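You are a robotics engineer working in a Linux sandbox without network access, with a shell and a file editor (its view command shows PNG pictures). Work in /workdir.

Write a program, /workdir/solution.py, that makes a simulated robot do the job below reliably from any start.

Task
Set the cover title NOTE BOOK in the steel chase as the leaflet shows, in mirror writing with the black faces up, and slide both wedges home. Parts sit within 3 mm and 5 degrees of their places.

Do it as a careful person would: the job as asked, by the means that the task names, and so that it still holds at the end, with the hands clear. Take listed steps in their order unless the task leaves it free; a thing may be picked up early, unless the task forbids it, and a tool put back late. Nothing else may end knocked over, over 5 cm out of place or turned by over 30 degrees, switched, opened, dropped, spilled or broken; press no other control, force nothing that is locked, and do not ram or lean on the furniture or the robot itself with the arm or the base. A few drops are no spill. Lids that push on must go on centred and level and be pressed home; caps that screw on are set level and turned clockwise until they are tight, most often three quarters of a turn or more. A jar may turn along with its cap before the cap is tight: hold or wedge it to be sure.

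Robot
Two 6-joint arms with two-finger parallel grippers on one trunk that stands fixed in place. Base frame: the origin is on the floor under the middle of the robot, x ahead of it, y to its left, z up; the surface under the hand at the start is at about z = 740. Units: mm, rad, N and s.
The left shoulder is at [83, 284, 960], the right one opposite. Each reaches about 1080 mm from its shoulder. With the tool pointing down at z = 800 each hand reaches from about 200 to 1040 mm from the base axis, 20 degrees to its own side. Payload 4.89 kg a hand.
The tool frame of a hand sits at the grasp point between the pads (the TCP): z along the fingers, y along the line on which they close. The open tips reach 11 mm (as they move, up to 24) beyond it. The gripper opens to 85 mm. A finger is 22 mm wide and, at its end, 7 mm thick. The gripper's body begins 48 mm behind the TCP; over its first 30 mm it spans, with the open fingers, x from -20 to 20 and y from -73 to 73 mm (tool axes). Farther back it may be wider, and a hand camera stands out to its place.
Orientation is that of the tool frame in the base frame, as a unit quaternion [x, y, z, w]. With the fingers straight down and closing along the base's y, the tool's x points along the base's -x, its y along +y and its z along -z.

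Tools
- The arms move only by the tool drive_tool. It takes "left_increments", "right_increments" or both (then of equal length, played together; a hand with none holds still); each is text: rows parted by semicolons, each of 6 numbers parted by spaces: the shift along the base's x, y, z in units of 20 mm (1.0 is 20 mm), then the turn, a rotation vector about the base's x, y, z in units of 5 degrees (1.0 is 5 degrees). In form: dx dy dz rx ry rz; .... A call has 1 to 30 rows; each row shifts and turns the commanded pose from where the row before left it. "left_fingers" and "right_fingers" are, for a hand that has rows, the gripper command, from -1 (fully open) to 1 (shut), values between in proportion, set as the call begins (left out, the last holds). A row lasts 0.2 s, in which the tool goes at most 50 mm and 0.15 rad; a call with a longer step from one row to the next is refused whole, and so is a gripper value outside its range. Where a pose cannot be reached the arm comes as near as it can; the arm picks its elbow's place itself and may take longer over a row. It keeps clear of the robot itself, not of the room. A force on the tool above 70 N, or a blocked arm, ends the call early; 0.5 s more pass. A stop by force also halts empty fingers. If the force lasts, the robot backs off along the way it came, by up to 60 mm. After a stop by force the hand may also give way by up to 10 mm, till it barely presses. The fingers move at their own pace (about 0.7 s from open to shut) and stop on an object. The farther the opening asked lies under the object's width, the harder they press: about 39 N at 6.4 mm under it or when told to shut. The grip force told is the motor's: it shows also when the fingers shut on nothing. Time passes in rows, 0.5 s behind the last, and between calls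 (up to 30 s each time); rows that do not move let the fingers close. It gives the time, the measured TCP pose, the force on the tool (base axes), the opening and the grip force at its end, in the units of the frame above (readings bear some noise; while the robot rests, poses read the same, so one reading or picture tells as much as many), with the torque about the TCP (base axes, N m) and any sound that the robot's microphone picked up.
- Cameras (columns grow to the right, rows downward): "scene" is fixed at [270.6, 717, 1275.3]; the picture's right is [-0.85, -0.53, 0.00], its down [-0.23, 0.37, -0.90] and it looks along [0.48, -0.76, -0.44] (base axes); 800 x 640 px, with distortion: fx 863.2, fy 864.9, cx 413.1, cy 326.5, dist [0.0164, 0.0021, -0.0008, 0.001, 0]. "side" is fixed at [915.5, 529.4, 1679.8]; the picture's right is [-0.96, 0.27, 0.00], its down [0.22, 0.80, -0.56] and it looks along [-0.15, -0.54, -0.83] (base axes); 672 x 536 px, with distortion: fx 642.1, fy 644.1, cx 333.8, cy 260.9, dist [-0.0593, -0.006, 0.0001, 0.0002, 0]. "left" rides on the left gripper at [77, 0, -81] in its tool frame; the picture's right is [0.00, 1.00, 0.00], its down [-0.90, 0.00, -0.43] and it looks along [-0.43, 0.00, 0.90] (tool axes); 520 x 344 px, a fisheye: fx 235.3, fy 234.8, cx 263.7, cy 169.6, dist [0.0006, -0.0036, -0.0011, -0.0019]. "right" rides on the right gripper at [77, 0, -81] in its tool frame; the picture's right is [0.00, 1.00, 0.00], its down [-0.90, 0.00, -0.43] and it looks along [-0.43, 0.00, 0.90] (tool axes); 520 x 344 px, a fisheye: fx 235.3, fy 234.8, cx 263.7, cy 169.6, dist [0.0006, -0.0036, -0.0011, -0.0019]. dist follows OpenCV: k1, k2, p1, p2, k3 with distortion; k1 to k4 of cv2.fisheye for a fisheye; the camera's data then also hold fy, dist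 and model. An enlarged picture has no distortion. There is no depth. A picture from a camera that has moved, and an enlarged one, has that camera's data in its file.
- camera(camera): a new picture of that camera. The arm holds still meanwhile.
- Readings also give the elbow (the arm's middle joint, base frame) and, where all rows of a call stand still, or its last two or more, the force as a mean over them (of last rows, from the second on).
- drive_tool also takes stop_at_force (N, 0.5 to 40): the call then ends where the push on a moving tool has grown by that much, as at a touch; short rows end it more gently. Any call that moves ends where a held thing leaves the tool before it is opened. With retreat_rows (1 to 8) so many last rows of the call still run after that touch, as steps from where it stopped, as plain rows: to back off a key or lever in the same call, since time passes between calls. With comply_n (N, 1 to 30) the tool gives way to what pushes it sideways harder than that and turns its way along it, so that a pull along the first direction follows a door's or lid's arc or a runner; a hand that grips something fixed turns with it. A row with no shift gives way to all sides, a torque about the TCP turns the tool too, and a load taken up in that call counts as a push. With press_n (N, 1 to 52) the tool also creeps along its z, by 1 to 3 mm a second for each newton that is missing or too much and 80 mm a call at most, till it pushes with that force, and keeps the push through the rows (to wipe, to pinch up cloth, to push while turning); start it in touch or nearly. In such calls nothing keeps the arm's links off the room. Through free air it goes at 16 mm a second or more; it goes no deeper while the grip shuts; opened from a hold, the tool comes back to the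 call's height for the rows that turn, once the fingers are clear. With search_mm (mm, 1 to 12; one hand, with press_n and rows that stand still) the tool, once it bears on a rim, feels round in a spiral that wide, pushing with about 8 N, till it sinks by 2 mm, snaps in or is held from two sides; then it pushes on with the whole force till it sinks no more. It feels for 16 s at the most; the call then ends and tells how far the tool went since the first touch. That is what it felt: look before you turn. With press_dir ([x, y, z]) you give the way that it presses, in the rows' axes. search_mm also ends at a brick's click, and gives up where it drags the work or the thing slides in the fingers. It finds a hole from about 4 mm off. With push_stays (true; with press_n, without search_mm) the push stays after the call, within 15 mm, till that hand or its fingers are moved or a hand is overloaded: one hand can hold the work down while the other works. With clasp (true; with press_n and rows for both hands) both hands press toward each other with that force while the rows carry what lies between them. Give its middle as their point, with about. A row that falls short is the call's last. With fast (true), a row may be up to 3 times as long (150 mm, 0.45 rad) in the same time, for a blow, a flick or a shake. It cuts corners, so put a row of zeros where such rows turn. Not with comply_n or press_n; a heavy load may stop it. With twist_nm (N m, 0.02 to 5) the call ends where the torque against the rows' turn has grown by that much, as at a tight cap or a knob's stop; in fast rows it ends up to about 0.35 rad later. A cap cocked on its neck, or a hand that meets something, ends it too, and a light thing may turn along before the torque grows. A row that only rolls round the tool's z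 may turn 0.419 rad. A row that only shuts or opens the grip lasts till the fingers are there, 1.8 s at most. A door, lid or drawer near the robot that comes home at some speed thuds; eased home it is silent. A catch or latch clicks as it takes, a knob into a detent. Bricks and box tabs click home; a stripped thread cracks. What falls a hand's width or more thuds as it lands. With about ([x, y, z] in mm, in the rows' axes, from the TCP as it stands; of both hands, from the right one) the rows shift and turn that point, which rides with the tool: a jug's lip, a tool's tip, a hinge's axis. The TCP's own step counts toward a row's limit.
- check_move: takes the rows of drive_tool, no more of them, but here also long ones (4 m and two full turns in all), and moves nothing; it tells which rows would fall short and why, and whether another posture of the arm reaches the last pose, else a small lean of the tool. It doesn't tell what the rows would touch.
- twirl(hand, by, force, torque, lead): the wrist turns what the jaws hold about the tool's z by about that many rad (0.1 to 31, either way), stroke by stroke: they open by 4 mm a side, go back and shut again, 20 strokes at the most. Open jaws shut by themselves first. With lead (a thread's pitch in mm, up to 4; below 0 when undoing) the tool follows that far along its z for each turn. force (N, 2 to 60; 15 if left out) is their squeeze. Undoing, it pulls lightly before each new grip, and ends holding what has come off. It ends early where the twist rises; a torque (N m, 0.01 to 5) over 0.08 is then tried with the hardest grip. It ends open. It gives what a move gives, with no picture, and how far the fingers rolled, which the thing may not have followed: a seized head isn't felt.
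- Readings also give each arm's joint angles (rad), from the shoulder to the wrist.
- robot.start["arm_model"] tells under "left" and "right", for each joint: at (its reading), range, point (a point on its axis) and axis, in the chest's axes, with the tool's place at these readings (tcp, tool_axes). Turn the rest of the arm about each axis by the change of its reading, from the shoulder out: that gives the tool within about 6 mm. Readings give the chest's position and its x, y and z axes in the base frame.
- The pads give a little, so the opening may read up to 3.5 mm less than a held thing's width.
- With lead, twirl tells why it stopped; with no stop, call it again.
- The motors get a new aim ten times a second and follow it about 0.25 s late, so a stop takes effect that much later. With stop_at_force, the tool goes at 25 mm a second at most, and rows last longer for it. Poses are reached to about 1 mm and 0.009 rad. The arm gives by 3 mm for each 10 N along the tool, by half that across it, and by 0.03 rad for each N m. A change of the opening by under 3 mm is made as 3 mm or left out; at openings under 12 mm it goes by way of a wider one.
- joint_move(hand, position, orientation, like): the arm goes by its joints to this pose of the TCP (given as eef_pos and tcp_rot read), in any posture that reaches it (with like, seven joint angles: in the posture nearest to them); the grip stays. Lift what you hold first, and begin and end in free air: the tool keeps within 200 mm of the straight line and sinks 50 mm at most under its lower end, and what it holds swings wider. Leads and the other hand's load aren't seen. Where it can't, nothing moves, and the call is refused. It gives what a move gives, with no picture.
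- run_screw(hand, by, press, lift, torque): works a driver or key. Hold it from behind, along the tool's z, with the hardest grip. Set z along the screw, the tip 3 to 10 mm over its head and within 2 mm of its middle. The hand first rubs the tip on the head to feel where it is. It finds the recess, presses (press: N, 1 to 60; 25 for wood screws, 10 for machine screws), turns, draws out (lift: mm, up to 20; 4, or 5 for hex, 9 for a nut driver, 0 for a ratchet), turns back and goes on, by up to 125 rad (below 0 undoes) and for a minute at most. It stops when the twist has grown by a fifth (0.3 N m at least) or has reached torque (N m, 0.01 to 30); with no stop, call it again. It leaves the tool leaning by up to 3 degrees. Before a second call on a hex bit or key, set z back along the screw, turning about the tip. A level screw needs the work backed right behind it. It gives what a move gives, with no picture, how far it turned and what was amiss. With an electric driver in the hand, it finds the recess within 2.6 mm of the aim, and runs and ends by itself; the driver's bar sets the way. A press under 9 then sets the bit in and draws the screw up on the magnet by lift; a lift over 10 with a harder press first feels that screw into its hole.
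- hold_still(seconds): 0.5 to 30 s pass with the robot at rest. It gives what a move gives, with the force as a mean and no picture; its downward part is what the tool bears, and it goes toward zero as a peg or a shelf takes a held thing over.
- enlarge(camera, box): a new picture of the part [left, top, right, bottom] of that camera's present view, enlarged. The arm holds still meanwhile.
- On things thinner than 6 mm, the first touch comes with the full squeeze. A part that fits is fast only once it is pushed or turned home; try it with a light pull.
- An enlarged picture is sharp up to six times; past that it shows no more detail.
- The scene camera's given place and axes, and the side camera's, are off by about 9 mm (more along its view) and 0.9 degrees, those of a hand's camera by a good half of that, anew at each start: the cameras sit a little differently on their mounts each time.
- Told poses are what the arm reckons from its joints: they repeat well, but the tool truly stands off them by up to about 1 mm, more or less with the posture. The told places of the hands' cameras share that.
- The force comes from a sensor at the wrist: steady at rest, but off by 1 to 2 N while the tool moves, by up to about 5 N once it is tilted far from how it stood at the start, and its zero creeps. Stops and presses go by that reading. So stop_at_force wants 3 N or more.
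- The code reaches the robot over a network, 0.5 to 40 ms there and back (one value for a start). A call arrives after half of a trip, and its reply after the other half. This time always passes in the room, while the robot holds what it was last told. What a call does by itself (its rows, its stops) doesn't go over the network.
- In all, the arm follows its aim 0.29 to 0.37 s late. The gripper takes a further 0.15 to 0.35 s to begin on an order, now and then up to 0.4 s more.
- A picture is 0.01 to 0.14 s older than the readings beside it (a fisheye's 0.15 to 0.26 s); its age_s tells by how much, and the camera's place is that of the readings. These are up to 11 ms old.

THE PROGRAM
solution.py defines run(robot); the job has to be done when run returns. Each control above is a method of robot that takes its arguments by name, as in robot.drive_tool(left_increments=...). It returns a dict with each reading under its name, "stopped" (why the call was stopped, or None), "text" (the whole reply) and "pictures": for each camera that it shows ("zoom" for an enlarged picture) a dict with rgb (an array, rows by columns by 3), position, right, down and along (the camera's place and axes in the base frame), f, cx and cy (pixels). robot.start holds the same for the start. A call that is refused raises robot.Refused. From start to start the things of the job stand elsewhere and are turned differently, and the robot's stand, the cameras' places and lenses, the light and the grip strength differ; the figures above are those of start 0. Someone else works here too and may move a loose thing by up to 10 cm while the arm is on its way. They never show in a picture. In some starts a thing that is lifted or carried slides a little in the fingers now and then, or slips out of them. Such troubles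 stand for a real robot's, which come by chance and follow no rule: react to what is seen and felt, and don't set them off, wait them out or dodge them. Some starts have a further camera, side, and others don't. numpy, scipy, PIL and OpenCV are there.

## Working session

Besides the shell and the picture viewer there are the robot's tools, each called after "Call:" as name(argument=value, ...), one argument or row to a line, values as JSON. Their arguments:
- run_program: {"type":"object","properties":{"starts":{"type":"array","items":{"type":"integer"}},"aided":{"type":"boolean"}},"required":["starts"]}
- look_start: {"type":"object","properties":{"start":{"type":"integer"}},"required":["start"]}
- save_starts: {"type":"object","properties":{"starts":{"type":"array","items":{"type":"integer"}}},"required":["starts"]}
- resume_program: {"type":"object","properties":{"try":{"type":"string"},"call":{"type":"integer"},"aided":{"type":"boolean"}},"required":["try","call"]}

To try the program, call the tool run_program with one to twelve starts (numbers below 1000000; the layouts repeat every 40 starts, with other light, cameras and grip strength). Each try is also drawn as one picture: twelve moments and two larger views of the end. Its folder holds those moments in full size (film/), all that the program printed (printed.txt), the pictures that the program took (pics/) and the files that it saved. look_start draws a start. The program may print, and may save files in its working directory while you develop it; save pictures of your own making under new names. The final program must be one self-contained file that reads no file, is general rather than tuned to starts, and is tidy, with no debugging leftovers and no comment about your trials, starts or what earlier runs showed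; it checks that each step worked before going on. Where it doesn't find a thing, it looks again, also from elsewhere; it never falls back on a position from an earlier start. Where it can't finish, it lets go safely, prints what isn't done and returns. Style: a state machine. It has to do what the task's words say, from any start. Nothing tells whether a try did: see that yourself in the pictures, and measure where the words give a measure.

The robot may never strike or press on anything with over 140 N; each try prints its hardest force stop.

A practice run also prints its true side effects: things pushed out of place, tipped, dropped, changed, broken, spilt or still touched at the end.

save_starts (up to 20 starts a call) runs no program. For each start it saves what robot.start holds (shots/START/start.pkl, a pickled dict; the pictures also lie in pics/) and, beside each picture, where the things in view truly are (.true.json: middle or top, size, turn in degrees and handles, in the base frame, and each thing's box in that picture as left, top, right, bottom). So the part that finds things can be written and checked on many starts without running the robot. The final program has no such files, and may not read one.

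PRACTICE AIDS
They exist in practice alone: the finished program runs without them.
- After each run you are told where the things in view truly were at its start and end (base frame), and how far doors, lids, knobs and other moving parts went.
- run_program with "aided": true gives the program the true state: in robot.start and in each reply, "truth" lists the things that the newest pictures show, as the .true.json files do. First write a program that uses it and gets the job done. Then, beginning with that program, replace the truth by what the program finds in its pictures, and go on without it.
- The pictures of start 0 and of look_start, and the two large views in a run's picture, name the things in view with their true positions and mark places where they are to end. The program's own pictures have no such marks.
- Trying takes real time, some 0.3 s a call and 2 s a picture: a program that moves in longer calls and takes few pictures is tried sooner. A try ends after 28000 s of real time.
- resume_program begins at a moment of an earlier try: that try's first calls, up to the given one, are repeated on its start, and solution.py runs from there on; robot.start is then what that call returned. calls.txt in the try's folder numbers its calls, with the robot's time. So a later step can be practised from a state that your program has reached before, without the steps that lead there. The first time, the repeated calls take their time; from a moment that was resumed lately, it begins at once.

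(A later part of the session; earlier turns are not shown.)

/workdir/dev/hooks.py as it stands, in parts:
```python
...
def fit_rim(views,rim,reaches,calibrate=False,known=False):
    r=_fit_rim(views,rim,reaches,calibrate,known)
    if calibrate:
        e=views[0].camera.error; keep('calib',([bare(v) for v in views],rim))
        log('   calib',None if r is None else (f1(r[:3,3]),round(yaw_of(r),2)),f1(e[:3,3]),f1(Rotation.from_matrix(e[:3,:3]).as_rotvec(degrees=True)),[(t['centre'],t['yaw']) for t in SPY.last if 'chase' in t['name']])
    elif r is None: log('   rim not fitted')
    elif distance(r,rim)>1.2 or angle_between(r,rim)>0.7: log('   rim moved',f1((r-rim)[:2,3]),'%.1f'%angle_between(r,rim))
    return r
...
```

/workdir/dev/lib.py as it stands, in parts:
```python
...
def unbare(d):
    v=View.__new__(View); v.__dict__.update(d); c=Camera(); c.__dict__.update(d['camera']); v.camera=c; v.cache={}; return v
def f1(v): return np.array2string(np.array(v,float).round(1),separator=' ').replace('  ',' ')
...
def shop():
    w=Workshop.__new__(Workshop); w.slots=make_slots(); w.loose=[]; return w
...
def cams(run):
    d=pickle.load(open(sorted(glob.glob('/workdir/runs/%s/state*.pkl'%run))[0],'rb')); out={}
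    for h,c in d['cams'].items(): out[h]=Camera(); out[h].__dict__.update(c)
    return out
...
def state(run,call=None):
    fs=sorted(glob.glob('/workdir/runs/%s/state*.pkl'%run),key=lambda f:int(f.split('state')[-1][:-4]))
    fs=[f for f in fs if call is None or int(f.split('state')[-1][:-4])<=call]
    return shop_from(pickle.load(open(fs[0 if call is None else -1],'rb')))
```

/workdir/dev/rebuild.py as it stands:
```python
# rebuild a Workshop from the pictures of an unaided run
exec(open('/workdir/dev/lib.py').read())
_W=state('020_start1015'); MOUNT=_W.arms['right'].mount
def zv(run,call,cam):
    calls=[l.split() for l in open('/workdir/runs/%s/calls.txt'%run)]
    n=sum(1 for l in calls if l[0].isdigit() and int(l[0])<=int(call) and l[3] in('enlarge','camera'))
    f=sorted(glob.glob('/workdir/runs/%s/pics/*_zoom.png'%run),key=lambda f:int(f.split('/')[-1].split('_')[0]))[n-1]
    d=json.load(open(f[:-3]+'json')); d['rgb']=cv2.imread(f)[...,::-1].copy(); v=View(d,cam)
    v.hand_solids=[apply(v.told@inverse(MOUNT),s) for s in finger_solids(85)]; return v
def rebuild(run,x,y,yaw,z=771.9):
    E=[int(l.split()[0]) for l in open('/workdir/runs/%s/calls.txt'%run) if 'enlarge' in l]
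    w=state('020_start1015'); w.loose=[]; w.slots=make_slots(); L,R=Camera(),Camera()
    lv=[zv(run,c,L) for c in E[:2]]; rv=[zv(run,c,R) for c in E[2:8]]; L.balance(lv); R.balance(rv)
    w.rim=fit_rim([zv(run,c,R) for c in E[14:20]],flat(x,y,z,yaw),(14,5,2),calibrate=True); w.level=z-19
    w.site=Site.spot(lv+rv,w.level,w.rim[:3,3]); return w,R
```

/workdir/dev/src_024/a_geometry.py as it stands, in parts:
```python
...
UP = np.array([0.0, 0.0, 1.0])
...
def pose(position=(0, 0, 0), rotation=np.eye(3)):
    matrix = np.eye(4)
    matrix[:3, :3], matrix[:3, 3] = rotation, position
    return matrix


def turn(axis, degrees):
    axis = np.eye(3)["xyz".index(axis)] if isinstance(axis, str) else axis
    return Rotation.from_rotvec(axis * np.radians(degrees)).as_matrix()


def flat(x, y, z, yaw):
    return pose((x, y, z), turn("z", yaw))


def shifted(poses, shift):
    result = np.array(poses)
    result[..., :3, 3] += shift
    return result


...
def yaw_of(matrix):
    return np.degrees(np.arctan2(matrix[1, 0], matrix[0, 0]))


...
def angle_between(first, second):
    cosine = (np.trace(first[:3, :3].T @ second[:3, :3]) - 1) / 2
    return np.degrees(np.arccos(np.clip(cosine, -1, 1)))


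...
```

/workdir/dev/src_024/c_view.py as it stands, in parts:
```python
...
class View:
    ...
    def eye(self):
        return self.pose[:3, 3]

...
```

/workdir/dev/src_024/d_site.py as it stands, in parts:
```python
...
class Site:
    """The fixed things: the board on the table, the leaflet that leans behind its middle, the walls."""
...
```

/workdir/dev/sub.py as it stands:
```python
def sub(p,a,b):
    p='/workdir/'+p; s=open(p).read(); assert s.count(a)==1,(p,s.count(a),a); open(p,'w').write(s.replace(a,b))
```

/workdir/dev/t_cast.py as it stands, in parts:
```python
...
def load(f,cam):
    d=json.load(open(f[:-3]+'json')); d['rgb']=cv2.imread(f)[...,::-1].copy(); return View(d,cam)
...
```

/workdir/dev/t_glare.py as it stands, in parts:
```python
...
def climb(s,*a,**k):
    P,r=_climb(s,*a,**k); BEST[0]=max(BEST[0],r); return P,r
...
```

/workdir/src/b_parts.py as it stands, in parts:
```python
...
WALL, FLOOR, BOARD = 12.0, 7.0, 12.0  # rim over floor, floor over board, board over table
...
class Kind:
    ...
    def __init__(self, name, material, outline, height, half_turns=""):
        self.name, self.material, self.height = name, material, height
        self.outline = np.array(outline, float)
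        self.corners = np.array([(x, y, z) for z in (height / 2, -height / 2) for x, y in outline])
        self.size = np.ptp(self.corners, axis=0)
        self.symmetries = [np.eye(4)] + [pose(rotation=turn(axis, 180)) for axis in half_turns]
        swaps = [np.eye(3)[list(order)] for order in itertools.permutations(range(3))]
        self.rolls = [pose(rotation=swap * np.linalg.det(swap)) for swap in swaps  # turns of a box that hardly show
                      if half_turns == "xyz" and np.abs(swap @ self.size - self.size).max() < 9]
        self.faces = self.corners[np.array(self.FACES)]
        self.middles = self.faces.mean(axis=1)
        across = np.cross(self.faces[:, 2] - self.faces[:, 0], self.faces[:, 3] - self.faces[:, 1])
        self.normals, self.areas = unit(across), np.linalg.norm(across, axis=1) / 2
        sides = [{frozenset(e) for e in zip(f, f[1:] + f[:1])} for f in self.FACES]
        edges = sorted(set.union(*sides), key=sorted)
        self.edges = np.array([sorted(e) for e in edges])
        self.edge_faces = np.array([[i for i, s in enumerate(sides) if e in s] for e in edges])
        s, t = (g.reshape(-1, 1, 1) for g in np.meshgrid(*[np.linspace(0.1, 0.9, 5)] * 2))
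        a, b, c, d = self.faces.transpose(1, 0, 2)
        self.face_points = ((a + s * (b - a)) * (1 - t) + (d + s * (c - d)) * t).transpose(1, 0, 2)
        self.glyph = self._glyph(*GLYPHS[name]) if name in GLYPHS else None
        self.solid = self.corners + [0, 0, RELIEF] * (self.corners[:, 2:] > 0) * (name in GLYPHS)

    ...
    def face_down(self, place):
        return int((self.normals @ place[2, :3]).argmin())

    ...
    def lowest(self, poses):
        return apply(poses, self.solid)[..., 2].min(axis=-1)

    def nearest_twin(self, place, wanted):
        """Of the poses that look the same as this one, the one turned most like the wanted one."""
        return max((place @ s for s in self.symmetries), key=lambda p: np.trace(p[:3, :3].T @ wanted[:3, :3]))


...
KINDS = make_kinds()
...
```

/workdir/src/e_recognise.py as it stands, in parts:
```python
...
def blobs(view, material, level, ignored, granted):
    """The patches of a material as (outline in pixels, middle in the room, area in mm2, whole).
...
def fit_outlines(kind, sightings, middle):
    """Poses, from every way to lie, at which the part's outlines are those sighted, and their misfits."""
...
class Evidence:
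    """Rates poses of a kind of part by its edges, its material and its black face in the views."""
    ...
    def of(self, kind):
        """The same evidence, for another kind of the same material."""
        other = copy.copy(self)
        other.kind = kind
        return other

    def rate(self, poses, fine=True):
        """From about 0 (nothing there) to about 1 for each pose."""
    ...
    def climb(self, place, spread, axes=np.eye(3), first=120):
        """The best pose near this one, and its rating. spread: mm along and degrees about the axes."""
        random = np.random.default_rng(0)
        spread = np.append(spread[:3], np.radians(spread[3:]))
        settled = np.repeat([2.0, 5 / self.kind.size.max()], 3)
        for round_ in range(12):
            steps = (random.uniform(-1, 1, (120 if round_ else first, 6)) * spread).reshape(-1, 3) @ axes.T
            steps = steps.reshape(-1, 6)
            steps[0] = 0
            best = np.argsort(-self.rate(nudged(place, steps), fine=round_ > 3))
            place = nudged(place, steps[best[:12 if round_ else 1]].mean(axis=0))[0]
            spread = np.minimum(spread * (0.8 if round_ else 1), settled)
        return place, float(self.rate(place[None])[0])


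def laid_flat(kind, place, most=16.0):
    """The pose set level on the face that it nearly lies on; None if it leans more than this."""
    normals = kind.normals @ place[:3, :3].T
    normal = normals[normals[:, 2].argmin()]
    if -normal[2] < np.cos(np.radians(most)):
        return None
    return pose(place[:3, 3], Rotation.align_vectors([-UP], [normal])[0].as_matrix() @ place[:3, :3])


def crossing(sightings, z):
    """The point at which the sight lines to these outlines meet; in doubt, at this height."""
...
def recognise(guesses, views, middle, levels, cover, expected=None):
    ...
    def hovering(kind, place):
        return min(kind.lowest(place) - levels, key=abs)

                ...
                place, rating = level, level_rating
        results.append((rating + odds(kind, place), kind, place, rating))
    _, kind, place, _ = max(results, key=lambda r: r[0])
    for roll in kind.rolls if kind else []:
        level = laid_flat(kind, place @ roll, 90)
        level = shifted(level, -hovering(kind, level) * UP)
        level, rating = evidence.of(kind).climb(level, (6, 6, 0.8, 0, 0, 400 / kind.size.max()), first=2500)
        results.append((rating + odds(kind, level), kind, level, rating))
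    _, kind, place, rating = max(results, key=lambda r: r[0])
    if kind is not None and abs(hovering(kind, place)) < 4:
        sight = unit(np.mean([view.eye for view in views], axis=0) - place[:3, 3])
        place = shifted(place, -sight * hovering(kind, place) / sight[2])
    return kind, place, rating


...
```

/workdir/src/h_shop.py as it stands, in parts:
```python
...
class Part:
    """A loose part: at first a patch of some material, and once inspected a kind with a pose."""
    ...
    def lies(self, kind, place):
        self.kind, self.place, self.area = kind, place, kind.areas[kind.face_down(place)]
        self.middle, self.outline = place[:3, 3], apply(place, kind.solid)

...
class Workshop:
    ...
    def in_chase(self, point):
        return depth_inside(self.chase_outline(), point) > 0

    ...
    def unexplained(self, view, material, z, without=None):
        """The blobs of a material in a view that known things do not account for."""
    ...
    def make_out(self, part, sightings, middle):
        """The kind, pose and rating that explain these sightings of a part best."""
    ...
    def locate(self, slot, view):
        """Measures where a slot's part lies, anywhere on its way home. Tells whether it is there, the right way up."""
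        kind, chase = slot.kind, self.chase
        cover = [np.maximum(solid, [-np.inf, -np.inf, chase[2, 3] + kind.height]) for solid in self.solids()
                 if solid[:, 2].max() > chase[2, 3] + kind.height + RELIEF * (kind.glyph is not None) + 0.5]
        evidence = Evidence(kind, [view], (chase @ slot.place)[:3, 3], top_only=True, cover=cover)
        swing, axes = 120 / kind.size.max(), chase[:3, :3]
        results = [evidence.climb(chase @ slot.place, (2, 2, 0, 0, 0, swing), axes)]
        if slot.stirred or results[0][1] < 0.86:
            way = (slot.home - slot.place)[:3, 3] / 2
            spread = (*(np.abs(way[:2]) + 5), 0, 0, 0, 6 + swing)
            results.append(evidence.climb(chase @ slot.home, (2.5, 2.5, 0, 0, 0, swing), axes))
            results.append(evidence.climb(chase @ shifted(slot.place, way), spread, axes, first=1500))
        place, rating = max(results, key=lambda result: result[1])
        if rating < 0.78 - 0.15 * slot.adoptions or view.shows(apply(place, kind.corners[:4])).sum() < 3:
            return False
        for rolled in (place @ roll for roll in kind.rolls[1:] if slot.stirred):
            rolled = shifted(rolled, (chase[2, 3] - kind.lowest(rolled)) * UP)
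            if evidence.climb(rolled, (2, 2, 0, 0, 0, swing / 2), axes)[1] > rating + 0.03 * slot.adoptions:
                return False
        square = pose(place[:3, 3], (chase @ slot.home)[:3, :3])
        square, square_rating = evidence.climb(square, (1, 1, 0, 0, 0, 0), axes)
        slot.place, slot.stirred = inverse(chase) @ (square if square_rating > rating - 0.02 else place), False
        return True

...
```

View /tmp/a.png

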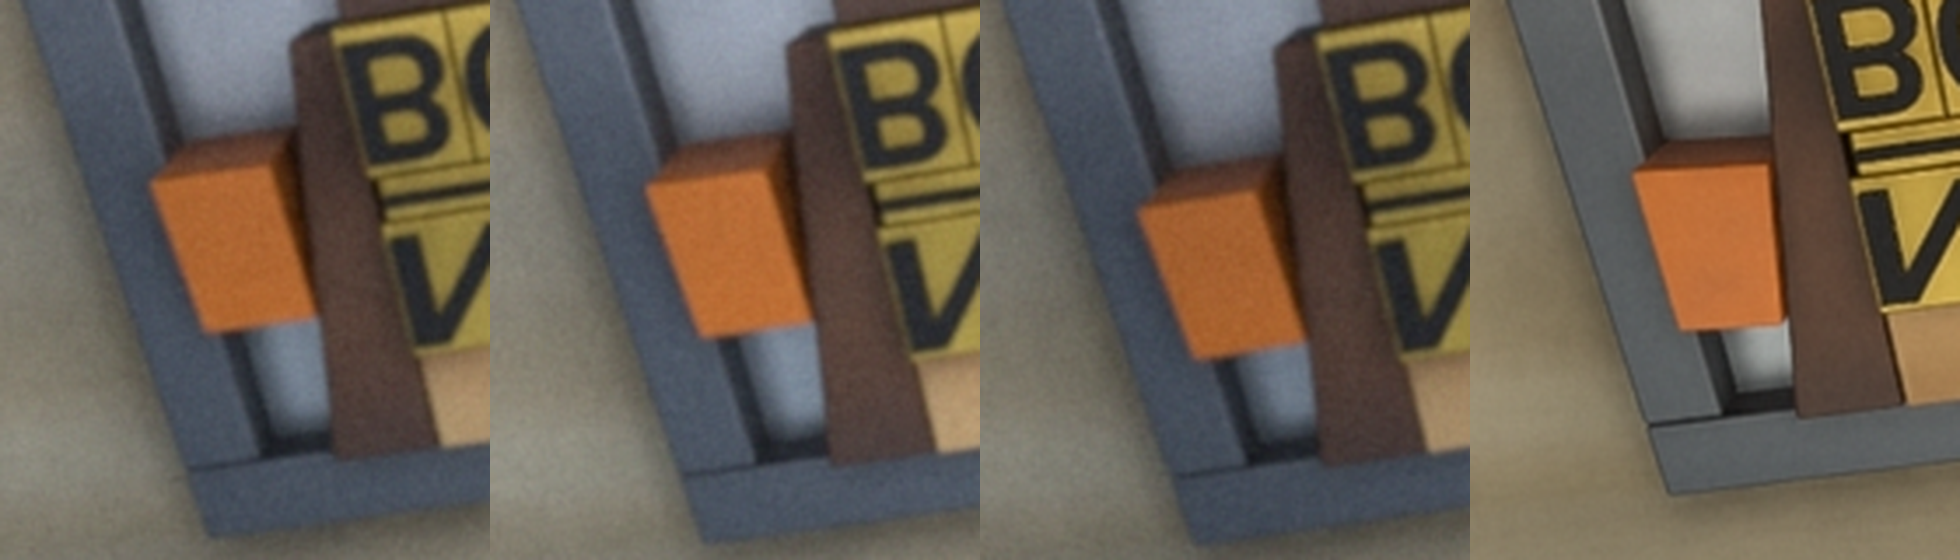

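```bash
cd /workdir && export OMP_NUM_THREADS=1 OPENBLAS_NUM_THREADS=1 && cat dev/lib.py && cat > dev/t_wroll.py <<'E'
exec(open('/workdir/dev/rebuild.py').read())
run='029_start2016'; w,R=rebuild(run,831,-120,-90)
print(w.rim[:3,3])
W=KINDS['wedge']
for calls,z in (((670,672),w.level+10),((683,685),w.level-2)):
    V=[zv(run,c,R) for c in calls]
    S=[]
    for v in V:
        b=w.unexplained(v,'orange',z,without=Part('orange'))
        b=max(b,key=lambda x:x[2]); S.append((v,b[0]))
    mid=crossing(S,z); print('middle',mid, [v.eye.round() for v in V])
    P,m=fit_outlines(W,S,mid)
    E=Evidence(W,V,mid)
    for f in range(6):
        idx=[i for i in range(len(P)) if W.face_down(P[i])==f]
        if not idx: continue
        i=min(idx,key=lambda i:m[i])
        p,r=E.climb(P[i],(1.2,1.2,1.2,5,5,5)); l=laid_flat(W,p); 
        lr=E.climb(l,(.8,.8,.8,0,0,2)) if l is not None else (p,-1)
        print(' face',f,'misfit %.2f'%m[i],'r %.3f'%r,'level %.3f'%lr[1],'yaw %.0f'%yaw_of(lr[0]),'low %.1f'%W.lowest(lr[0]), lr[0][:3,3].round(1))
    part=Part('orange'); k,p,r=w.make_out(part,S,mid); print('rec',k.face_down(p),r,p[:3,3].round(1),yaw_of(p))
E
python3 dev/t_wroll.py
```

```text
import glob,pickle,sys,numpy as np
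exec("\n\n".join(open(f).read() for f in sorted(glob.glob('/workdir/src/*.py'))))
def unbare(d):
    v=View.__new__(View); v.__dict__.update(d); c=Camera(); c.__dict__.update(d['camera']); v.camera=c; v.cache={}; return v
def f1(v): return np.array2string(np.array(v,float).round(1),separator=' ').replace('  ',' ')
def truth_near(T,p):
    T=[t for t in T if 'chase' not in t['name']]
    return min(T,key=lambda t:np.linalg.norm(np.array(t['centre'])-p),default=None)
def shop():
    w=Workshop.__new__(Workshop); w.slots=make_slots(); w.loose=[]; return w
import json
def zoom_view(run,call,cam):
    calls=[l.split() for l in open('/workdir/runs/%s/calls.txt'%run)]
    n=sum(1 for l in calls if l[0].isdigit() and int(l[0])<=int(call) and l[3] in('enlarge','camera'))
    f=sorted(glob.glob('/workdir/runs/%s/pics/*_zoom.png'%run),key=lambda f:int(f.split('/')[-1].split('_')[0]))[n-1]
    d=json.load(open(f[:-3]+'json')); d['rgb']=cv2.imread(f)[...,::-1].copy(); v=View(d,cam); v.hand_solids=[apply(v.told@inverse(state(run).arms['right'].mount),s) for s in finger_solids(85)]; return v
def cams(run):
    d=pickle.load(open(sorted(glob.glob('/workdir/runs/%s/state*.pkl'%run))[0],'rb')); out={}
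    for h,c in d['cams'].items(): out[h]=Camera(); out[h].__dict__.update(c)
    return out
PAL=dict(board=(200,190,160),table=(0,110,60),grey=(130,140,190),beech=(255,200,200),walnut=(120,40,10),brass=(255,255,0),orange=(255,110,0))
def classes(v):
    im=sum(v.share(m)[...,None]*np.array(c) for m,c in PAL.items())*(1-v.share('black')[...,None])
    return im.astype(np.uint8)
def show(ims,cols,size):
    sys.path.insert(0,'/workdir/dev'); from mont import mont; from PIL import Image
    mont([Image.fromarray(i) for i in ims],'/tmp/a.png',cols,size)
def shop_from(d):
    w=Workshop.__new__(Workshop); w.slots=make_slots(); w.loose=[]; w.misses=[]; w.level,w.rim=d['level'],d['rim']
    w.site=Site(*d['site']) if isinstance(d['site'],tuple) else Site(d['site']['board'],d['site']['table'])
    for s,v in zip(w.slots,d['slots']): s.__dict__.update(v if isinstance(v,dict) else dict(place=v[0]))
    for p in d['loose']:
        q=Part(None); q.__dict__.update(p); q.kind=KINDS.get(p['kind']); w.loose.append(q)
    w.arms={}
    for h in SHOULDERS:
        a=w.arms[h]=Arm.__new__(Arm); a.side=h; a.shoulder=SHOULDERS[h]; a.mount=d['mount'][h][0]; a.load=None
        a.reading={h+'_tcp_rot':[0,1,0,0],h+'_eef_pos':PARKED[h][:3,3],h+'_opening':85}
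    w.arm=w.arms['right']
    return w
def state(run,call=None):
    fs=sorted(glob.glob('/workdir/runs/%s/state*.pkl'%run),key=lambda f:int(f.split('state')[-1][:-4]))
    fs=[f for f in fs if call is None or int(f.split('state')[-1][:-4])<=call]
    return shop_from(pickle.load(open(fs[0 if call is None else -1],'rb')))
[ 830.92625365 -120.33677309  771.9       ]
middle [976.3402234   42.76121562 775.00269623] [array([906.,   3., 927.]), array([957., 120., 930.])]
 face 0 misfit 1.63 r 0.574 level 0.611 yaw -155 low 758.1 [977.9  45.4 768.1]
 face 1 misfit 1.58 r 0.542 level -1.000 yaw -157 low 756.1 [976.2  43.6 771.9]
 face 2 misfit 1.57 r 0.562 level -1.000 yaw -157 low 759.4 [975.6  43.6 776.3]
 face 3 misfit 1.74 r 0.597 level 0.541 yaw 10 low 758.2 [975.1  44.2 773.2]
 face 4 misfit 1.55 r 0.562 level -1.000 yaw -157 low 759.4 [975.6  43.6 776.2]
 face 5 misfit 1.83 r 0.557 level 0.511 yaw -43 low 756.4 [976.   41.8 771.4]
rec 0 0.6363636423843988 [978.9  45.  762.9] -155.10217487059444
middle [615.49647012 -46.20659334 756.56185927] [array([ 586., -109.,  914.]), array([612.,  28., 915.])]
 face 0 misfit 1.03 r 0.838 level 0.786 yaw 0 low 742.8 [615.4 -46.9 752.8]
 face 1 misfit 1.03 r 0.839 level 0.786 yaw 0 low 742.8 [615.4 -46.9 752.8]
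 face 2 misfit 0.92 r 0.889 level 0.883 yaw 1 low 742.1 [615.8 -46.8 752.8]
 face 3 misfit 1.35 r 0.623 level -1.000 yaw 5 low 731.7 [615.  -47.1 750.7]
 face 4 misfit 0.92 r 0.884 level 0.883 yaw 1 low 742.1 [615.8 -46.8 752.8]
 face 5 misfit 1.32 r 0.619 level -1.000 yaw -173 low 733.2 [617.3 -47.  751.3]
rec 2 0.8834655735828942 [616.  -46.9 751.6] 1.210690094657334
```

```bash
cd /workdir && export OMP_NUM_THREADS=1 OPENBLAS_NUM_THREADS=1 && python3 - <<'E'
import re
s=open('dev/rebuild.py').read()
s=s.replace("    w.site=Site.spot","    fit_rim([zv(run,c,L) for c in E[8:14]],w.rim,(14,5,2),calibrate=True,known=True); w.L=L\n    w.site=Site.spot")
open('dev/rebuild.py','w').write(s)
s=open('dev/t_wroll.py').read()
s=s.replace("for calls,z in (((670,672),w.level+10),((683,685),w.level-2)):","for calls,z,C in (((670,672),w.level+10,w.L),((683,685),w.level-2,R)):").replace("zv(run,c,R)","zv(run,c,C)")
s+="""    if C is R:
        q=laid_flat(W,p@pose(rotation=turn('x',90)),90); part.lies(W,q); part.moved=True
        k,p,r=w.make_out(part,S,mid); print('rec expected upright',k.face_down(p),r,p[:3,3].round(1),yaw_of(p),np.degrees(np.arccos(abs(p[2,2]))))
"""
open('dev/t_wroll.py','w').write(s)
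E
python3 dev/t_wroll.py; sed -n 668,686p runs/029_start2016/calls.txt; ls runs/029_start2016/pics | awk -F_ '$1>=731 && $1<=742' | grep png; ls runs/029_start2016/film
```

```text
[ 830.92625365 -120.33677309  771.9       ]
middle [977.43272838  41.32125568 766.59473089] [array([905.,   0., 929.]), array([955., 123., 931.])]
 face 0 misfit 0.52 r 0.799 level 0.772 yaw -156 low 756.6 [979.1  41.6 766.6]
 face 1 misfit 0.52 r 0.800 level 0.772 yaw -156 low 756.6 [979.1  41.6 766.6]
 face 2 misfit 0.61 r 0.762 level 0.714 yaw -155 low 755.9 [978.9  41.2 766.7]
 face 3 misfit 1.20 r 0.666 level -1.000 yaw -154 low 747.7 [977.9  41.4 766.1]
 face 4 misfit 0.61 r 0.762 level 0.714 yaw -155 low 755.9 [978.9  41.2 766.7]
 face 5 misfit 1.10 r 0.651 level -1.000 yaw 35 low 747.0 [977.1  39.9 765.5]
rec 4 0.7624968031017315 [979.1  41.  765.6] -153.0365264840009
middle [615.49647012 -46.20659334 756.56185927] [array([ 586., -109.,  914.]), array([612.,  28., 915.])]
 face 0 misfit 1.03 r 0.838 level 0.786 yaw 0 low 742.8 [615.4 -46.9 752.8]
 face 1 misfit 1.03 r 0.839 level 0.786 yaw 0 low 742.8 [615.4 -46.9 752.8]
 face 2 misfit 0.92 r 0.889 level 0.883 yaw 1 low 742.1 [615.8 -46.8 752.8]
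 face 3 misfit 1.35 r 0.623 level -1.000 yaw 5 low 731.7 [615.  -47.1 750.7]
 face 4 misfit 0.92 r 0.884 level 0.883 yaw 1 low 742.1 [615.8 -46.8 752.8]
 face 5 misfit 1.32 r 0.619 level -1.000 yaw -173 low 733.2 [617.3 -47.  751.3]
rec 2 0.8834655735828942 [616.  -46.9 751.6] 1.210690094657334
rec expected upright 0 0.959274024072399 [615.8 -46.9 752.2] 0.6242307138720071 4.298077112748765
668 1511.8 s drive_tool
669 1516.0 s drive_tool
670 1516.0 s enlarge
671 1521.9 s drive_tool
672 1521.9 s enlarge
673 1526.2 s drive_tool
674 1529.0 s drive_tool
675 1530.4 s drive_tool
676 1532.0 s drive_tool
677 1538.2 s drive_tool
678 1542.2 s drive_tool
679 1543.4 s drive_tool
680 1545.0 s drive_tool
681 1549.9 s drive_tool
682 1553.3 s drive_tool
683 1553.3 s enlarge
684 1555.3 s drive_tool
685 1555.3 s enlarge
686 1559.4 s drive_tool
731_zoom.png
742_zoom.png
00_0s.png
01_42s.png
02_92s.png
03_137s.png
04_199s.png
05_365s.png
06_522s.png
07_839s.png
08_980s.png
09_1146s.png
10_1416s.png
11_1642s.png
```

```bash
cd /workdir && export OMP_NUM_THREADS=1 OPENBLAS_NUM_THREADS=1 && grep -H " rec .* wedge" runs/*/log.txt | awk '{print $12,$13,$14,$15}' | grep -o "face [0-9]" | sort | uniq -c; grep -H " rec .* wedge" runs/*/log.txt | grep -v "face [01] " | cut -c1-150 | head -40; grep -H " rec .* wedge" runs/*/log.txt | wc -l; cat dev/t_roll3.py
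```

```text
    144 face 0
    146 face 1
      1 face 2
      9 face 3
      4 face 4
     12 face 5
runs/013_start27/log.txt:[825]    rec 2 r wedge r0.86 [ 690.6 -357.4 767.9] yaw -170 face 5 tilt 90 low 752.9 
runs/013_start27/log.txt:[1506]    rec 2 r wedge r0.83 [ 660.8 -386.4 763.6] yaw -80 face 2 tilt 90 low 752.9 
runs/014_start16/log.txt:[624]    rec 2 r wedge r0.69 [ 777.9 -102.  770. ] yaw -157 face 5 tilt 100 low 753.0 
runs/014_start27/log.txt:[534]    rec 2 r wedge r0.69 [ 576.9 -150.9 770.2] yaw -123 face 5 tilt 96 low 752.9 
runs/017_start411/log.txt:[557]    rec 2 r wedge r0.84 [ 852.7 -389.3 763.9] yaw -106 face 4 tilt 90 low 753.2 
runs/018_start702/log.txt:[818]    rec 2 r wedge r0.53 [ 768.3 -113.6 740.5] yaw -111 face 5 tilt 114 low 720.4 
runs/018_start702/log.txt:[838]    rec 5 r wedge r0.47 [ 745.8 -109.4 778.4] yaw 110 face 5 tilt 75 low 760.3 
runs/018_start702/log.txt:[846]    rec 2 r wedge r0.53 [ 768.9 -113.  740.7] yaw 78 face 3 tilt 70 low 720.8 
runs/018_start702/log.txt:[848]    rec 3 r wedge r0.49 [ 761.2 -113.  759.1] yaw 97 face 3 tilt 66 low 741.3 
runs/018_start702/log.txt:[862]    rec 3 r wedge r0.48 [747.6 -90.6 760.4] yaw 39 face 5 tilt 133 low 741.3 
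runs/018_start743/log.txt:[1107]    rec 2 r wedge r0.51 [686.4 -96.1 772.5] yaw -38 face 3 tilt 82 low 753.0 
runs/018_start743/log.txt:[1109]    rec 3 r wedge r0.51 [686.6 -88.4 772.3] yaw -35 face 3 tilt 100 low 753.0 
runs/018_start743/log.txt:[1113]    rec 5 r wedge r0.51 [689.9 -91.4 777.5] yaw 161 face 5 tilt 110 low 760.0 
runs/018_start743/log.txt:[1121]    rec 2 r wedge r0.55 [688.7 -89.1 756. ] yaw -59 face 5 tilt 90 low 741.0 
runs/018_start743/log.txt:[1125]    rec 4 r wedge r0.52 [691. -90.7 778.8] yaw -9 face 3 tilt 92 low 760.0 
runs/018_start743/log.txt:[1135]    rec 2 r wedge r0.50 [690.1 -91.7 751.7] yaw -83 face 4 tilt 90 low 741.0 
runs/018_start743/log.txt:[1137]    rec 3 r wedge r0.51 [689.1 -91.6 778.7] yaw 3 face 3 tilt 95 low 760.0 
runs/018_start743/log.txt:[1139]    rec 4 r wedge r0.50 [693.4 -90.9 774.4] yaw -0 face 3 tilt 109 low 753.0 
runs/018_start743/log.txt:[1141]    rec 5 r wedge r0.50 [690.1 -92.2 779.9] yaw 23 face 3 tilt 72 low 760.0 
runs/018_start743/log.txt:[1201]    rec 2 r wedge r0.55 [687.9 -84.4 789.5] yaw 103 face 5 tilt 103 low 772.0 
runs/018_start743/log.txt:[1241]    rec 3 r wedge r0.54 [684.5 -88.3 771.6] yaw 148 face 3 tilt 71 low 753.0 
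runs/018_start743/log.txt:[1243]    rec 4 r wedge r0.53 [684.7 -90.4 771.9] yaw 25 face 5 tilt 107 low 753.0 
runs/018_start784/log.txt:[844]    rec 2 r wedge r0.66 [ 805.5 -399.2 759.1] yaw -39 face 5 tilt 90 low 741.4 
runs/018_start784/log.txt:[873]    rec 2 r wedge r0.75 [ 602.7 -339.1 770.3] yaw -120 face 5 tilt 86 low 753.4 
runs/018_start830/log.txt:[696]    rec 2 r wedge r0.72 [ 695.8 -199.6 778. ] yaw 15 face 4 tilt 132 low 759.5 
runs/025_start2003/log.txt:[551]    rec 2 r wedge r0.78 [ 849.6 -178.9 763.6] yaw 21 face 4 tilt 90 low 752.9 
316
exec(open('/workdir/dev/rebuild.py').read())
import multiprocessing as mp, collections
cv2.setNumThreads(1)
def test(w,slot,view):
    kind,chase=slot.kind,w.chase
    cover=[np.maximum(s,[-np.inf,-np.inf,chase[2,3]+kind.height]) for s in w.solids() if s[:,2].max()>chase[2,3]+kind.height+0.5]
    ev=Evidence(kind,[view],(chase@slot.place)[:3,3],top_only=True,cover=cover); out=[]
    for roll in kind.rolls:
        P=slot.place@roll; P=shifted(P,-kind.lowest(P)*UP)
        out.append(ev.climb(chase@P,(2,2,0,0,0,60/kind.size.max()),chase[:3,:3])[1])
    return out[0],max(out[1:])
def one(f):
    v,rim,pl,T=pickle.load(open(f,'rb')); w=shop(); w.rim=rim; v=unbare(v)
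    for i,p in pl: w.slots[i].place=p
    n=len(w.filled()); res=[]
    for i in (0,2,8):
        s=w.slots[i]
        if s.place is not None and n-1-i<=1 and w.locate(s,v): res.append((s.kind.name,n-1-i,*test(w,s,v),f[14:]))
    return res
run='024_start2003'; w,R=rebuild(run,731,-170,-90)
E=[int(l.split()[0]) for l in open('/workdir/runs/%s/calls.txt'%run) if 'enlarge' in l]
for s in w.slots[:3]: s.place=s.home
for c in [e for e in E if e>=172][:40]:
    v=zv(run,c,R); rim=fit_rim([v],w.rim,(5,2))
    if rim is None or not 1.6<v.scale(rim[:3,3])<2.6: continue
    if c<180: w.slots[2].place=shifted(w.slots[2].home,[0,-15,0]); w.slots[2].stirred=True
    ok=w.locate(w.slots[2],v); print('rolled',c,ok,f1(np.array(test(w,w.slots[2],v))*100))
D=collections.defaultdict(list)
with mp.Pool(2) as p:
    for r in p.imap(one,sorted(glob.glob('/workdir/runs/01[467]_*/*_check.pkl'))):
        for x in r: D[x[:2]].append(x[2:])
for k,a in D.items():
    d=np.array([x[0]-x[1] for x in a]); print(k,len(a),'own-rolled pct 0,5,50',f1(np.percentile(d,[0,5,50])*100),a[d.argmin()][2])
```

```bash
cd /workdir && export OMP_NUM_THREADS=1 OPENBLAS_NUM_THREADS=1 && cat > dev/mk_wedges.py <<'E'
# collects two-view sightings of wedges from hooked runs -> dev/wedges.pkl
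exec(open('/workdir/dev/rebuild.py').read())
import re
out=[]
for f in sorted(glob.glob('/workdir/runs/0[12]*/log.txt')):
    run=f.split('/')[-2]
    if int(run[:3])<14 or run[:3]=='025': continue
    calls=[l.split() for l in open('/workdir/runs/%s/calls.txt'%run)]
    E=[int(l[0]) for l in calls if l[0].isdigit() and l[3]=='enlarge']
    for l in open(f):
        m=re.match(r'\[(\d+)\]\s+rec 2 (\w) wedge r([\d.]+) \[(.*?)\] yaw (\S+) face (\d) tilt (\d+) low (\S+)',l)
        if not m or float(m[3])<0.62: continue
        c=int(m[1]); e=[x for x in E if x<=c][-2:]
        if e[-1]!=c: continue
        out.append(dict(run=run,calls=e,side={'r':'right','l':'left'}[m[2]],r=float(m[3]),p=np.array(m[4].split(),float),yaw=float(m[5]),face=int(m[6]),tilt=int(m[7]),low=float(m[8])))
pickle.dump(out,open('/workdir/dev/wedges.pkl','wb')); print(len(out),sum(o['side']=='left' for o in out))
E
python3 dev/mk_wedges.py
cat > dev/t_wroll2.py <<'E'
exec(open('/workdir/dev/rebuild.py').read())
import multiprocessing as mp
cv2.setNumThreads(1)
W=KINDS['wedge']; ROLLS=[np.eye(4),pose(rotation=turn('x',90))]
def measure(V,p,levels):
    mid=p[:3,3]; E=Evidence(W,V,mid); Es=[Evidence(W,[v],mid) for v in V]; res=[]
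    for roll in ROLLS:
        l=laid_flat(W,p@roll,90); l=shifted(l,-min(W.lowest(l)-levels,key=abs)*UP)
        j,jr=E.climb(l,(6,6,.8,0,0,13),first=2500)
        singles=[e.climb(l,(5,5,0,0,0,8),first=1500)[1] for e in Es]
        res.append((jr,np.mean(singles)))
    return np.array(res)
def one(o):
    try: w=state(o['run'],o['calls'][0]); C=cams(o['run'])[o['side']]
    except Exception as e: return None
    if w.in_chase(o['p']) or o['face'] in(3,5): return None
    V=[zv(o['run'],c,C) for c in o['calls']]; S=[]
    for v in V:
        b=blobs(v,'orange',o['p'][2],np.zeros((520,520),bool),False)
        if not b: return None
        S.append((v,min(b,key=lambda x:np.linalg.norm(x[1]-o['p']))[0]))
    mid=crossing(S,o['p'][2]); P,m=fit_outlines(W,S,mid)
    idx=[i for i in range(len(P)) if W.face_down(P[i]) in(0,1)]; p=P[min(idx,key=lambda i:m[i])]
    return o,measure(V,p,w.level+np.array([-BOARD,0]))
if __name__=='__main__':
    D=pickle.load(open('/workdir/dev/wedges.pkl','rb')); out=[]
    with mp.Pool(2) as pool:
        for r in pool.imap(one,D):
            if r: out.append(r)
    pickle.dump(out,open('/tmp/w2.pkl','wb'))
    up=[r for r in out if r[0]['face']<2]
    for k,name in enumerate(('joint','single')):
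        d=np.array([r[1][0,k]-r[1][1,k] for r in up]); print(name,len(d),np.percentile(d,[0,2,5,10,25,50]).round(3))
    for o,m in sorted(out,key=lambda r:r[1][0,1]-r[1][1,1])[:14]: print(o['run'],o['calls'],o['side'],o['face'],o['r'],m.T.round(2).tolist())
    run='029_start2016'; w,R=rebuild(run,831,-120,-90)
    for calls,C,p in (((670,672),w.L,flat(979,41.6,766,-156)),((683,685),R,flat(615.4,-46.9,752,0))):
        print(calls,measure([zv(run,c,C) for c in calls],p,w.level+np.array([-BOARD,0])).T.round(3).tolist())
E
time python3 dev/t_wroll2.py
```

```text
121 13
joint 115 [-0.019  0.042  0.064  0.077  0.107  0.13 ]
single 115 [-0.041  0.04   0.084  0.098  0.114  0.133]
017_start411 [555, 557] right 4 0.84 [[0.71, 0.84], [0.74, 0.85]]
019_start876 [639, 641] right 0 0.99 [[0.65, 0.67], [0.67, 0.71]]
021_start1404 [25, 27] right 0 0.9 [[0.82, 0.8], [0.81, 0.79]]
017_start411 [539, 542] right 0 0.75 [[0.57, 0.53], [0.69, 0.66]]
015_start21 [4] right 0 0.82 [[0.81, 0.74], [0.81, 0.74]]
020_start1404 [525, 527] right 0 0.87 [[0.86, 0.71], [0.86, 0.79]]
020_start1321 [519, 521] right 1 0.87 [[0.85, 0.75], [0.86, 0.78]]
020_start1182 [524, 526] right 1 0.87 [[0.87, 0.77], [0.88, 0.8]]
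028_start3010 [591, 593] right 0 1.03 [[0.9, 0.81], [0.9, 0.81]]
020_start1404 [493, 495] right 0 0.9 [[0.88, 0.8], [0.89, 0.8]]
020_start1446 [561, 563] right 0 0.89 [[0.84, 0.76], [0.85, 0.76]]
020_start1098 [501, 503] right 1 0.85 [[0.83, 0.72], [0.87, 0.78]]
014_start16 [588, 590] right 1 0.8 [[0.88, 0.81], [0.9, 0.81]]
017_start246 [590, 592] right 0 0.88 [[0.87, 0.77], [0.89, 0.78]]
(670, 672) [[0.732, 0.707], [0.889, 0.753]]
(683, 685) [[0.769, 0.871], [0.813, 0.855]]
real	0m42.145s
user	1m16.450s
sys	0m2.892s
```

```bash
cd /workdir && export OMP_NUM_THREADS=1 OPENBLAS_NUM_THREADS=1 && cp -r src dev/src_029 && python3 - <<'E'
import sys; sys.path.insert(0,'dev')
from sub import sub
sub('b_parts.py','''        self.rolls = [pose(rotation=swap * np.linalg.det(swap)) for swap in swaps  # turns of a box that hardly show
                      if half_turns == "xyz" and np.abs(swap @ self.size - self.size).max() < 9]
''','''        self.rolls = [pose(rotation=swap * np.linalg.det(swap)) for swap in swaps  # turns that hardly show
                      if np.abs(swap @ self.size - self.size).max() < 9
                      and (half_turns == "xyz" or half_turns == "x" and swap[0, 0])]
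''')
E
cat dev/sub.py; cat dev/mk2003.py; python3 - <<'E'
exec(open('/workdir/dev/lib.py').read())
for k in KINDS.values():
    print(k.name,[r[:3,:3].astype(int).tolist() for r in k.rolls])
E
```

```text
def sub(p,a,b):
    p='/workdir/'+p; s=open(p).read(); assert s.count(a)==1,(p,s.count(a),a); open(p,'w').write(s.replace(a,b))
exec(open('/workdir/dev/rebuild.py').read())
run='024_start2003'; w,R=rebuild(run,731,-170,-90)
E=[int(l.split()[0]) for l in open('/workdir/runs/%s/calls.txt'%run) if 'enlarge' in l]
L=Camera(); lv=[zv(run,c,L) for c in E[:2]]; L.balance(lv)
fit_rim([zv(run,c,L) for c in E[8:14]],w.rim,(14,5,2),calibrate=True,known=True)
w.take_stock(lv+[zv(run,c,R) for c in E[2:8]])
w.loose=[p for p in w.loose if p.material!='beech' and np.linalg.norm(p.middle[:2]-[618,-65])>20]
print([(p.material,*p.middle[:2].astype(int).tolist()) for p in w.loose])
for s in w.slots[:3]: s.place=s.home
w.slots[2].stirred=True
d=pickle.load(open(sorted(glob.glob('/workdir/runs/020_start1015/state*.pkl'))[0],'rb'))
for h in('left','right'):
    j=json.load(open('/workdir/runs/%s/pics/000_%s.json'%(run,h))); d['mount'][h][1].update({k:j[k] for k in('f','cx','cy')})
d.update(level=w.level,site=(w.site.board,w.site.table),rim=w.rim,cams=dict(left=L.__dict__,right=R.__dict__),arm='right',
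  slots=[{k:getattr(s,k) for k in('place','pushes','full_pushes','stirred','stops','adoptions')} for s in w.slots],loose=[dict(p.__dict__,kind=None) for p in w.loose])
pickle.dump(d,open('/workdir/dev/s2003.pkl','wb'))
N []
O []
T []
E []
B []
K []
rule []
spacer [[[1, 0, 0], [0, 1, 0], [0, 0, 1]], [[-1, 0, 0], [0, 0, -1], [0, -1, 0]], [[0, -1, 0], [-1, 0, 0], [0, 0, -1]], [[0, 1, 0], [0, 0, 1], [1, 0, 0]], [[0, 0, 1], [1, 0, 0], [0, 1, 0]], [[0, 0, -1], [0, -1, 0], [-1, 0, 0]]]
bar [[[1, 0, 0], [0, 1, 0], [0, 0, 1]], [[-1, 0, 0], [0, 0, -1], [0, -1, 0]]]
block [[[1, 0, 0], [0, 1, 0], [0, 0, 1]]]
long stick []
short stick []
wedge []Traceback (most recent call last):
  File "<stdin>", line 3, in <module>
  File "/workdir/dev/sub.py", line 2, in sub
    p='/workdir/'+p; s=open(p).read(); assert s.count(a)==1,(p,s.count(a),a); open(p,'w').write(s.replace(a,b))
                       ~~~~^^^
FileNotFoundError: [Errno 2] No such file or directory: '/workdir/b_parts.py'
```

```bash
cd /workdir && export OMP_NUM_THREADS=1 OPENBLAS_NUM_THREADS=1 && python3 - <<'E'
import sys; sys.path.insert(0,'dev')
from sub import sub
sub('src/b_parts.py','''        self.rolls = [pose(rotation=swap * np.linalg.det(swap)) for swap in swaps  # turns of a box that hardly show
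                      if half_turns == "xyz" and np.abs(swap @ self.size - self.size).max() < 9]
''','''        swaps = [swap * np.linalg.det(swap) for swap in swaps if np.abs(swap @ self.size - self.size).max() < 9]
        rolls = {"xyz": swaps, "x": [np.eye(3), turn("x", 90)]}.get(half_turns, [])
        self.rolls = [pose(rotation=roll) for roll in rolls]  # turns of a box or a wedge that hardly show
''')
sub('src/e_recognise.py','''        return place, float(self.rate(place[None])[0])

''','''        return place, float(self.rate(place[None])[0])

    def rate_shape(self, place):
        """The rating of a level pose if each view may shift it by itself, so that only the shape counts."""
        single, ratings = copy.copy(self), []
        for layer in self.layers:
            single.layers = [layer]
            ratings.append(single.climb(place, (5, 5, 0, 0, 0, 8), first=1500)[1])
        return np.mean(ratings)

''')
sub('src/e_recognise.py','''    _, kind, place, rating = max(results, key=lambda r: r[0])
    if kind is not None and abs(hovering''','''    _, kind, place, rating = max(results, key=lambda r: r[0])
    if kind is KINDS["wedge"] and laid_flat(kind, place, 12) is not None and abs(hovering(kind, place)) < 7:
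        level = max(results[-len(kind.rolls):], key=lambda r: r[3] + evidence.of(kind).rate_shape(r[2]))[2]
        place = place if angle_between(kind.nearest_twin(level, place), place) < 45 else level
    if kind is not None and abs(hovering''')
sub('src/h_shop.py','''        for rolled in (place @ roll for roll in kind.rolls[1:] if slot.stirred):''','''        for rolled in (laid_flat(kind, place @ roll, 90) for roll in kind.rolls[1:] if slot.stirred):''')
E
python3 dev/t_wroll.py | grep rec
cat > dev/t_wroll3.py <<'E'
exec(open('/workdir/dev/rebuild.py').read())
import multiprocessing as mp
cv2.setNumThreads(1)
W=KINDS['wedge']
def one(o):
    try: w=state(o['run'],o['calls'][0]); C=cams(o['run'])[o['side']]
    except Exception as e: return None
    if len(o['calls'])<2: return None
    V=[zv(o['run'],c,C) for c in o['calls']]; S=[]
    ps=[p for p in w.loose if p.material=='orange']
    if not ps: return None
    part=min(ps,key=lambda p:np.linalg.norm(p.middle-o['p']))
    for v in V:
        b=w.unexplained(v,'orange',o['p'][2],without=part)
        if not b: return None
        S.append((v,min(b,key=lambda x:np.linalg.norm(x[1]-o['p']))[0]))
    k,p,r=w.make_out(part,S,crossing(S,o['p'][2]))
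    return o,k.face_down(p),r,p
D=pickle.load(open('/workdir/dev/wedges.pkl','rb')); n=0
with mp.Pool(2) as pool:
    for r in pool.imap(one,D):
        if r:
            o,f,rr,p=r; n+=1
            if (f<2)!=(o['face']<2) or f>=2 or np.linalg.norm(p[:3,3]-o['p'])>2 or abs(rr-o['r'])>.05: print(o['run'],o['calls'],o['face'],o['r'],o['p'],'->',f,round(rr,2),p[:3,3].round(1))
print(n)
E
time python3 dev/t_wroll3.py
```

```text
rec 1 0.7330361540912765 [979.3  41.1 762.9] -157.60642327284955
rec 2 0.8834655735828942 [616.  -46.9 751.6] 1.210690094657334
rec expected upright 4 0.839274024072399 [615.9 -46.8 751.6] 1.5173723789531326 90.0
014_start0 [639, 641] 0 0.67 [509.4 -45.1 750.1] -> 1 1.03 [509.4 -45.  750.1]
014_start16 [573, 575] 0 0.74 [890.2  45.9 763. ] -> 0 0.85 [890.1  45.9 763. ]
014_start16 [588, 590] 1 0.8 [615.4 -30.9 751. ] -> 1 1.0 [615.5 -30.8 751. ]
014_start16 [622, 624] 5 0.69 [ 777.9 -102.   770. ] -> 5 0.69 [ 777.5 -102.   775.9]
014_start16 [660, 662] 0 0.79 [615.5 -45.1 751. ] -> 1 1.02 [615.8 -45.  751. ]
014_start21 [475, 477] 1 0.82 [ 851.5 -340.3  763. ] -> 1 0.9 [ 851.5 -340.1  763. ]
014_start25 [596, 598] 0 0.75 [678.  142.6 763.2] -> 0 0.84 [678.  142.6 763.2]
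014_start25 [628, 630] 0 0.85 [ 810.6 -224.7  763.2] -> 0 0.91 [ 810.5 -224.6  763.2]
014_start25 [648, 650] 0 0.82 [ 715.8 -254.5  763.2] -> 0 0.87 [ 715.7 -254.4  763.2]
014_start27 [532, 534] 5 0.69 [ 576.9 -150.9  770.2] -> 5 0.69 [ 577.6 -156.4  767.9]
017_start411 [555, 557] 4 0.84 [ 852.7 -389.3  763.9] -> 4 0.84 [ 852.7 -389.3  763.9]
018_start784 [842, 844] 5 0.66 [ 805.5 -399.2  759.1] -> 0 0.82 [ 804.6 -397.3  763.4]
021_start1404 [25, 27] 0 0.9 [ 751.2 -131.2  762.9] -> 1 0.78 [ 795.8 -223.6  762.9]
119
real	1m26.900s
user	2m47.636s
sys	0m1.339s
```

```bash
cd /workdir && export OMP_NUM_THREADS=1 OPENBLAS_NUM_THREADS=1 && cat > dev/t_wroll4.py <<'E'
exec(open('/workdir/dev/rebuild.py').read())
import multiprocessing as mp, collections
cv2.setNumThreads(1)
_c=Evidence.climb; LOG=[]
def climb(s,*a,**k):
    r=_c(s,*a,**k); LOG.append(r[1]); return r
Evidence.climb=climb
def test(w,s,v):
    LOG.clear(); s.stirred=True; ok=w.locate(s,v)
    return ok,max(LOG[:3]),LOG[3] if len(LOG)>3 else np.nan
def one(f):
    v,rim,pl,T=pickle.load(open(f,'rb'))
    if pl[-2][1] is None: return []
    w=shop(); w.rim=rim; v=unbare(v)
    for i,p in pl: w.slots[i].place=p
    return [(i,*test(w,w.slots[i],v),f[14:]) for i in (-2,-1) if w.slots[i].place is not None]
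run='029_start2016'; w,R=rebuild(run,831,-120,-90)
for s in w.slots: s.place=s.home
for c in (701,706,712,718,724):
    v=zv(run,c,R); w.rim=fit_rim([v],w.rim,(5,2)); w.slots[-1].place=w.slots[-1].home
    print('rolled',c,test(w,w.slots[-1],v),'other',test(w,w.slots[-2],v))
D=collections.defaultdict(list)
with mp.Pool(2) as p:
    for r in p.imap(one,sorted(glob.glob('/workdir/runs/0*/*_check.pkl'))):
        for x in r: D[x[0]].append(x[1:])
for k,a in D.items():
    d=np.array([x[1]-x[2] for x in a]); print(k,len(a),'own-rolled pct 0,5,50',f1(np.nanpercentile(d,[0,5,50])*100),'not ok',[x for x in a if not x[0]][:8])
E
time python3 dev/t_wroll4.py
```

```text
rolled 701 (False, 0.9861301699767315, 0.9894760373215543) other (True, 0.9905635578948503, 0.9347818843264231)
rolled 706 (False, 0.9874222688851819, 0.9907562436816112) other (True, 0.9932448839827012, 0.9323173406117917)
rolled 712 (False, 0.9864803256048582, 0.9887972120156764) other (True, 0.9898204434816458, 0.9290281057122247)
rolled 718 (False, 0.9859692849145947, 0.9887155212592724) other (True, 0.9940969615709359, 0.9354765044241682)
rolled 724 (False, 0.987778252136291, 0.9921365763223129) other (True, 0.9878998295450996, 0.9253270766103522)
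-2 178 own-rolled pct 0,5,50 [2.1 2.6 5.9] not ok []
-1 80 own-rolled pct 0,5,50 [1.3 1.7 4.4] not ok []
real	0m33.258s
user	0m55.763s
sys	0m1.631s
```

```bash
cd /workdir && export OMP_NUM_THREADS=1 OPENBLAS_NUM_THREADS=1 && time python3 dev/t_roll3.py | tail -7; cat dev/build.py; sed -n 698,703p runs/029_start2016/calls.txt
```

```text
rolled 189 False [45. 69.4]
rolled 294 False [61.3 72.6]
rolled 300 False [61.2 74.9]
('bar', 0) 28 own-rolled pct 0,5,50 [4.9 5.2 5.6] 016_start35/072_check.pkl
('bar', 1) 28 own-rolled pct 0,5,50 [4. 4.4 5.6] 016_start35/096_check.pkl
('spacer', 0) 61 own-rolled pct 0,5,50 [0.6 2.3 5.8] 016_start31/285_check.pkl
('spacer', 1) 56 own-rolled pct 0,5,50 [ 7.5 8.9 11.4] 016_start12/348_check.pkl
import glob,sys
src="\n\n".join(open(f).read() for f in sorted(glob.glob('/workdir/src/*.py')))
if 'final' not in sys.argv:
    src+="\n\n"+open('/workdir/dev/hooks.py').read()
    for a in sys.argv[1:]:
        if '=' in a: src+="\n"+a+"\n"
        if a.endswith('.pkl'):
            import base64; src+="\nRESUME=%r\n"%base64.b64encode(open(a,'rb').read())
open('/workdir/solution.py','w').write(src); compile(src,'solution.py','exec')
698 1589.0 s drive_tool
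699 1590.7 s drive_tool
700 1592.3 s drive_tool
701 1592.3 s enlarge
702 1595.6 s drive_tool
703 1598.6 s drive_tool
real	0m32.139s
user	0m54.192s
sys	0m1.930s
```

```bash
cd /workdir && export OMP_NUM_THREADS=1 OPENBLAS_NUM_THREADS=1 && python3 - <<'E'
import sys; sys.path.insert(0,'dev')
from sub import sub
sub('src/h_shop.py','''axes)[1] > rating + 0.03 * slot.adoptions:''','''axes)[1] > rating - 0.005 + 0.03 * slot.adoptions:''')
E
cat > dev/mk2016.py <<'E'
exec(open('/workdir/dev/rebuild.py').read())
run='029_start2016'; w,R=rebuild(run,831,-120,-90); L=w.L
for s in w.slots: s.place=s.home; s.stops=[tuple(s.way)]
w.slots[-1].stirred=True; w.slots[-1].stops=[]
d=pickle.load(open(sorted(glob.glob('/workdir/runs/020_start1015/state*.pkl'))[0],'rb'))
for h in('left','right'):
    j=json.load(open('/workdir/runs/%s/pics/000_%s.json'%(run,h))); d['mount'][h][1].update({k:j[k] for k in('f','cx','cy')})
d.update(level=w.level,site=(w.site.board,w.site.table),rim=w.rim,cams=dict(left=L.__dict__,right=R.__dict__),arm='right',
  slots=[{k:getattr(s,k) for k in('place','pushes','full_pushes','stirred','stops','adoptions')} for s in w.slots],loose=[])
pickle.dump(d,open('/workdir/dev/s2016.pkl','wb'))
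E
python3 dev/mk2016.py && python3 dev/build.py dev/s2016.pkl "FIRST='check'" && awk 'length>120' src/*.py
```

```text
(no output)
```

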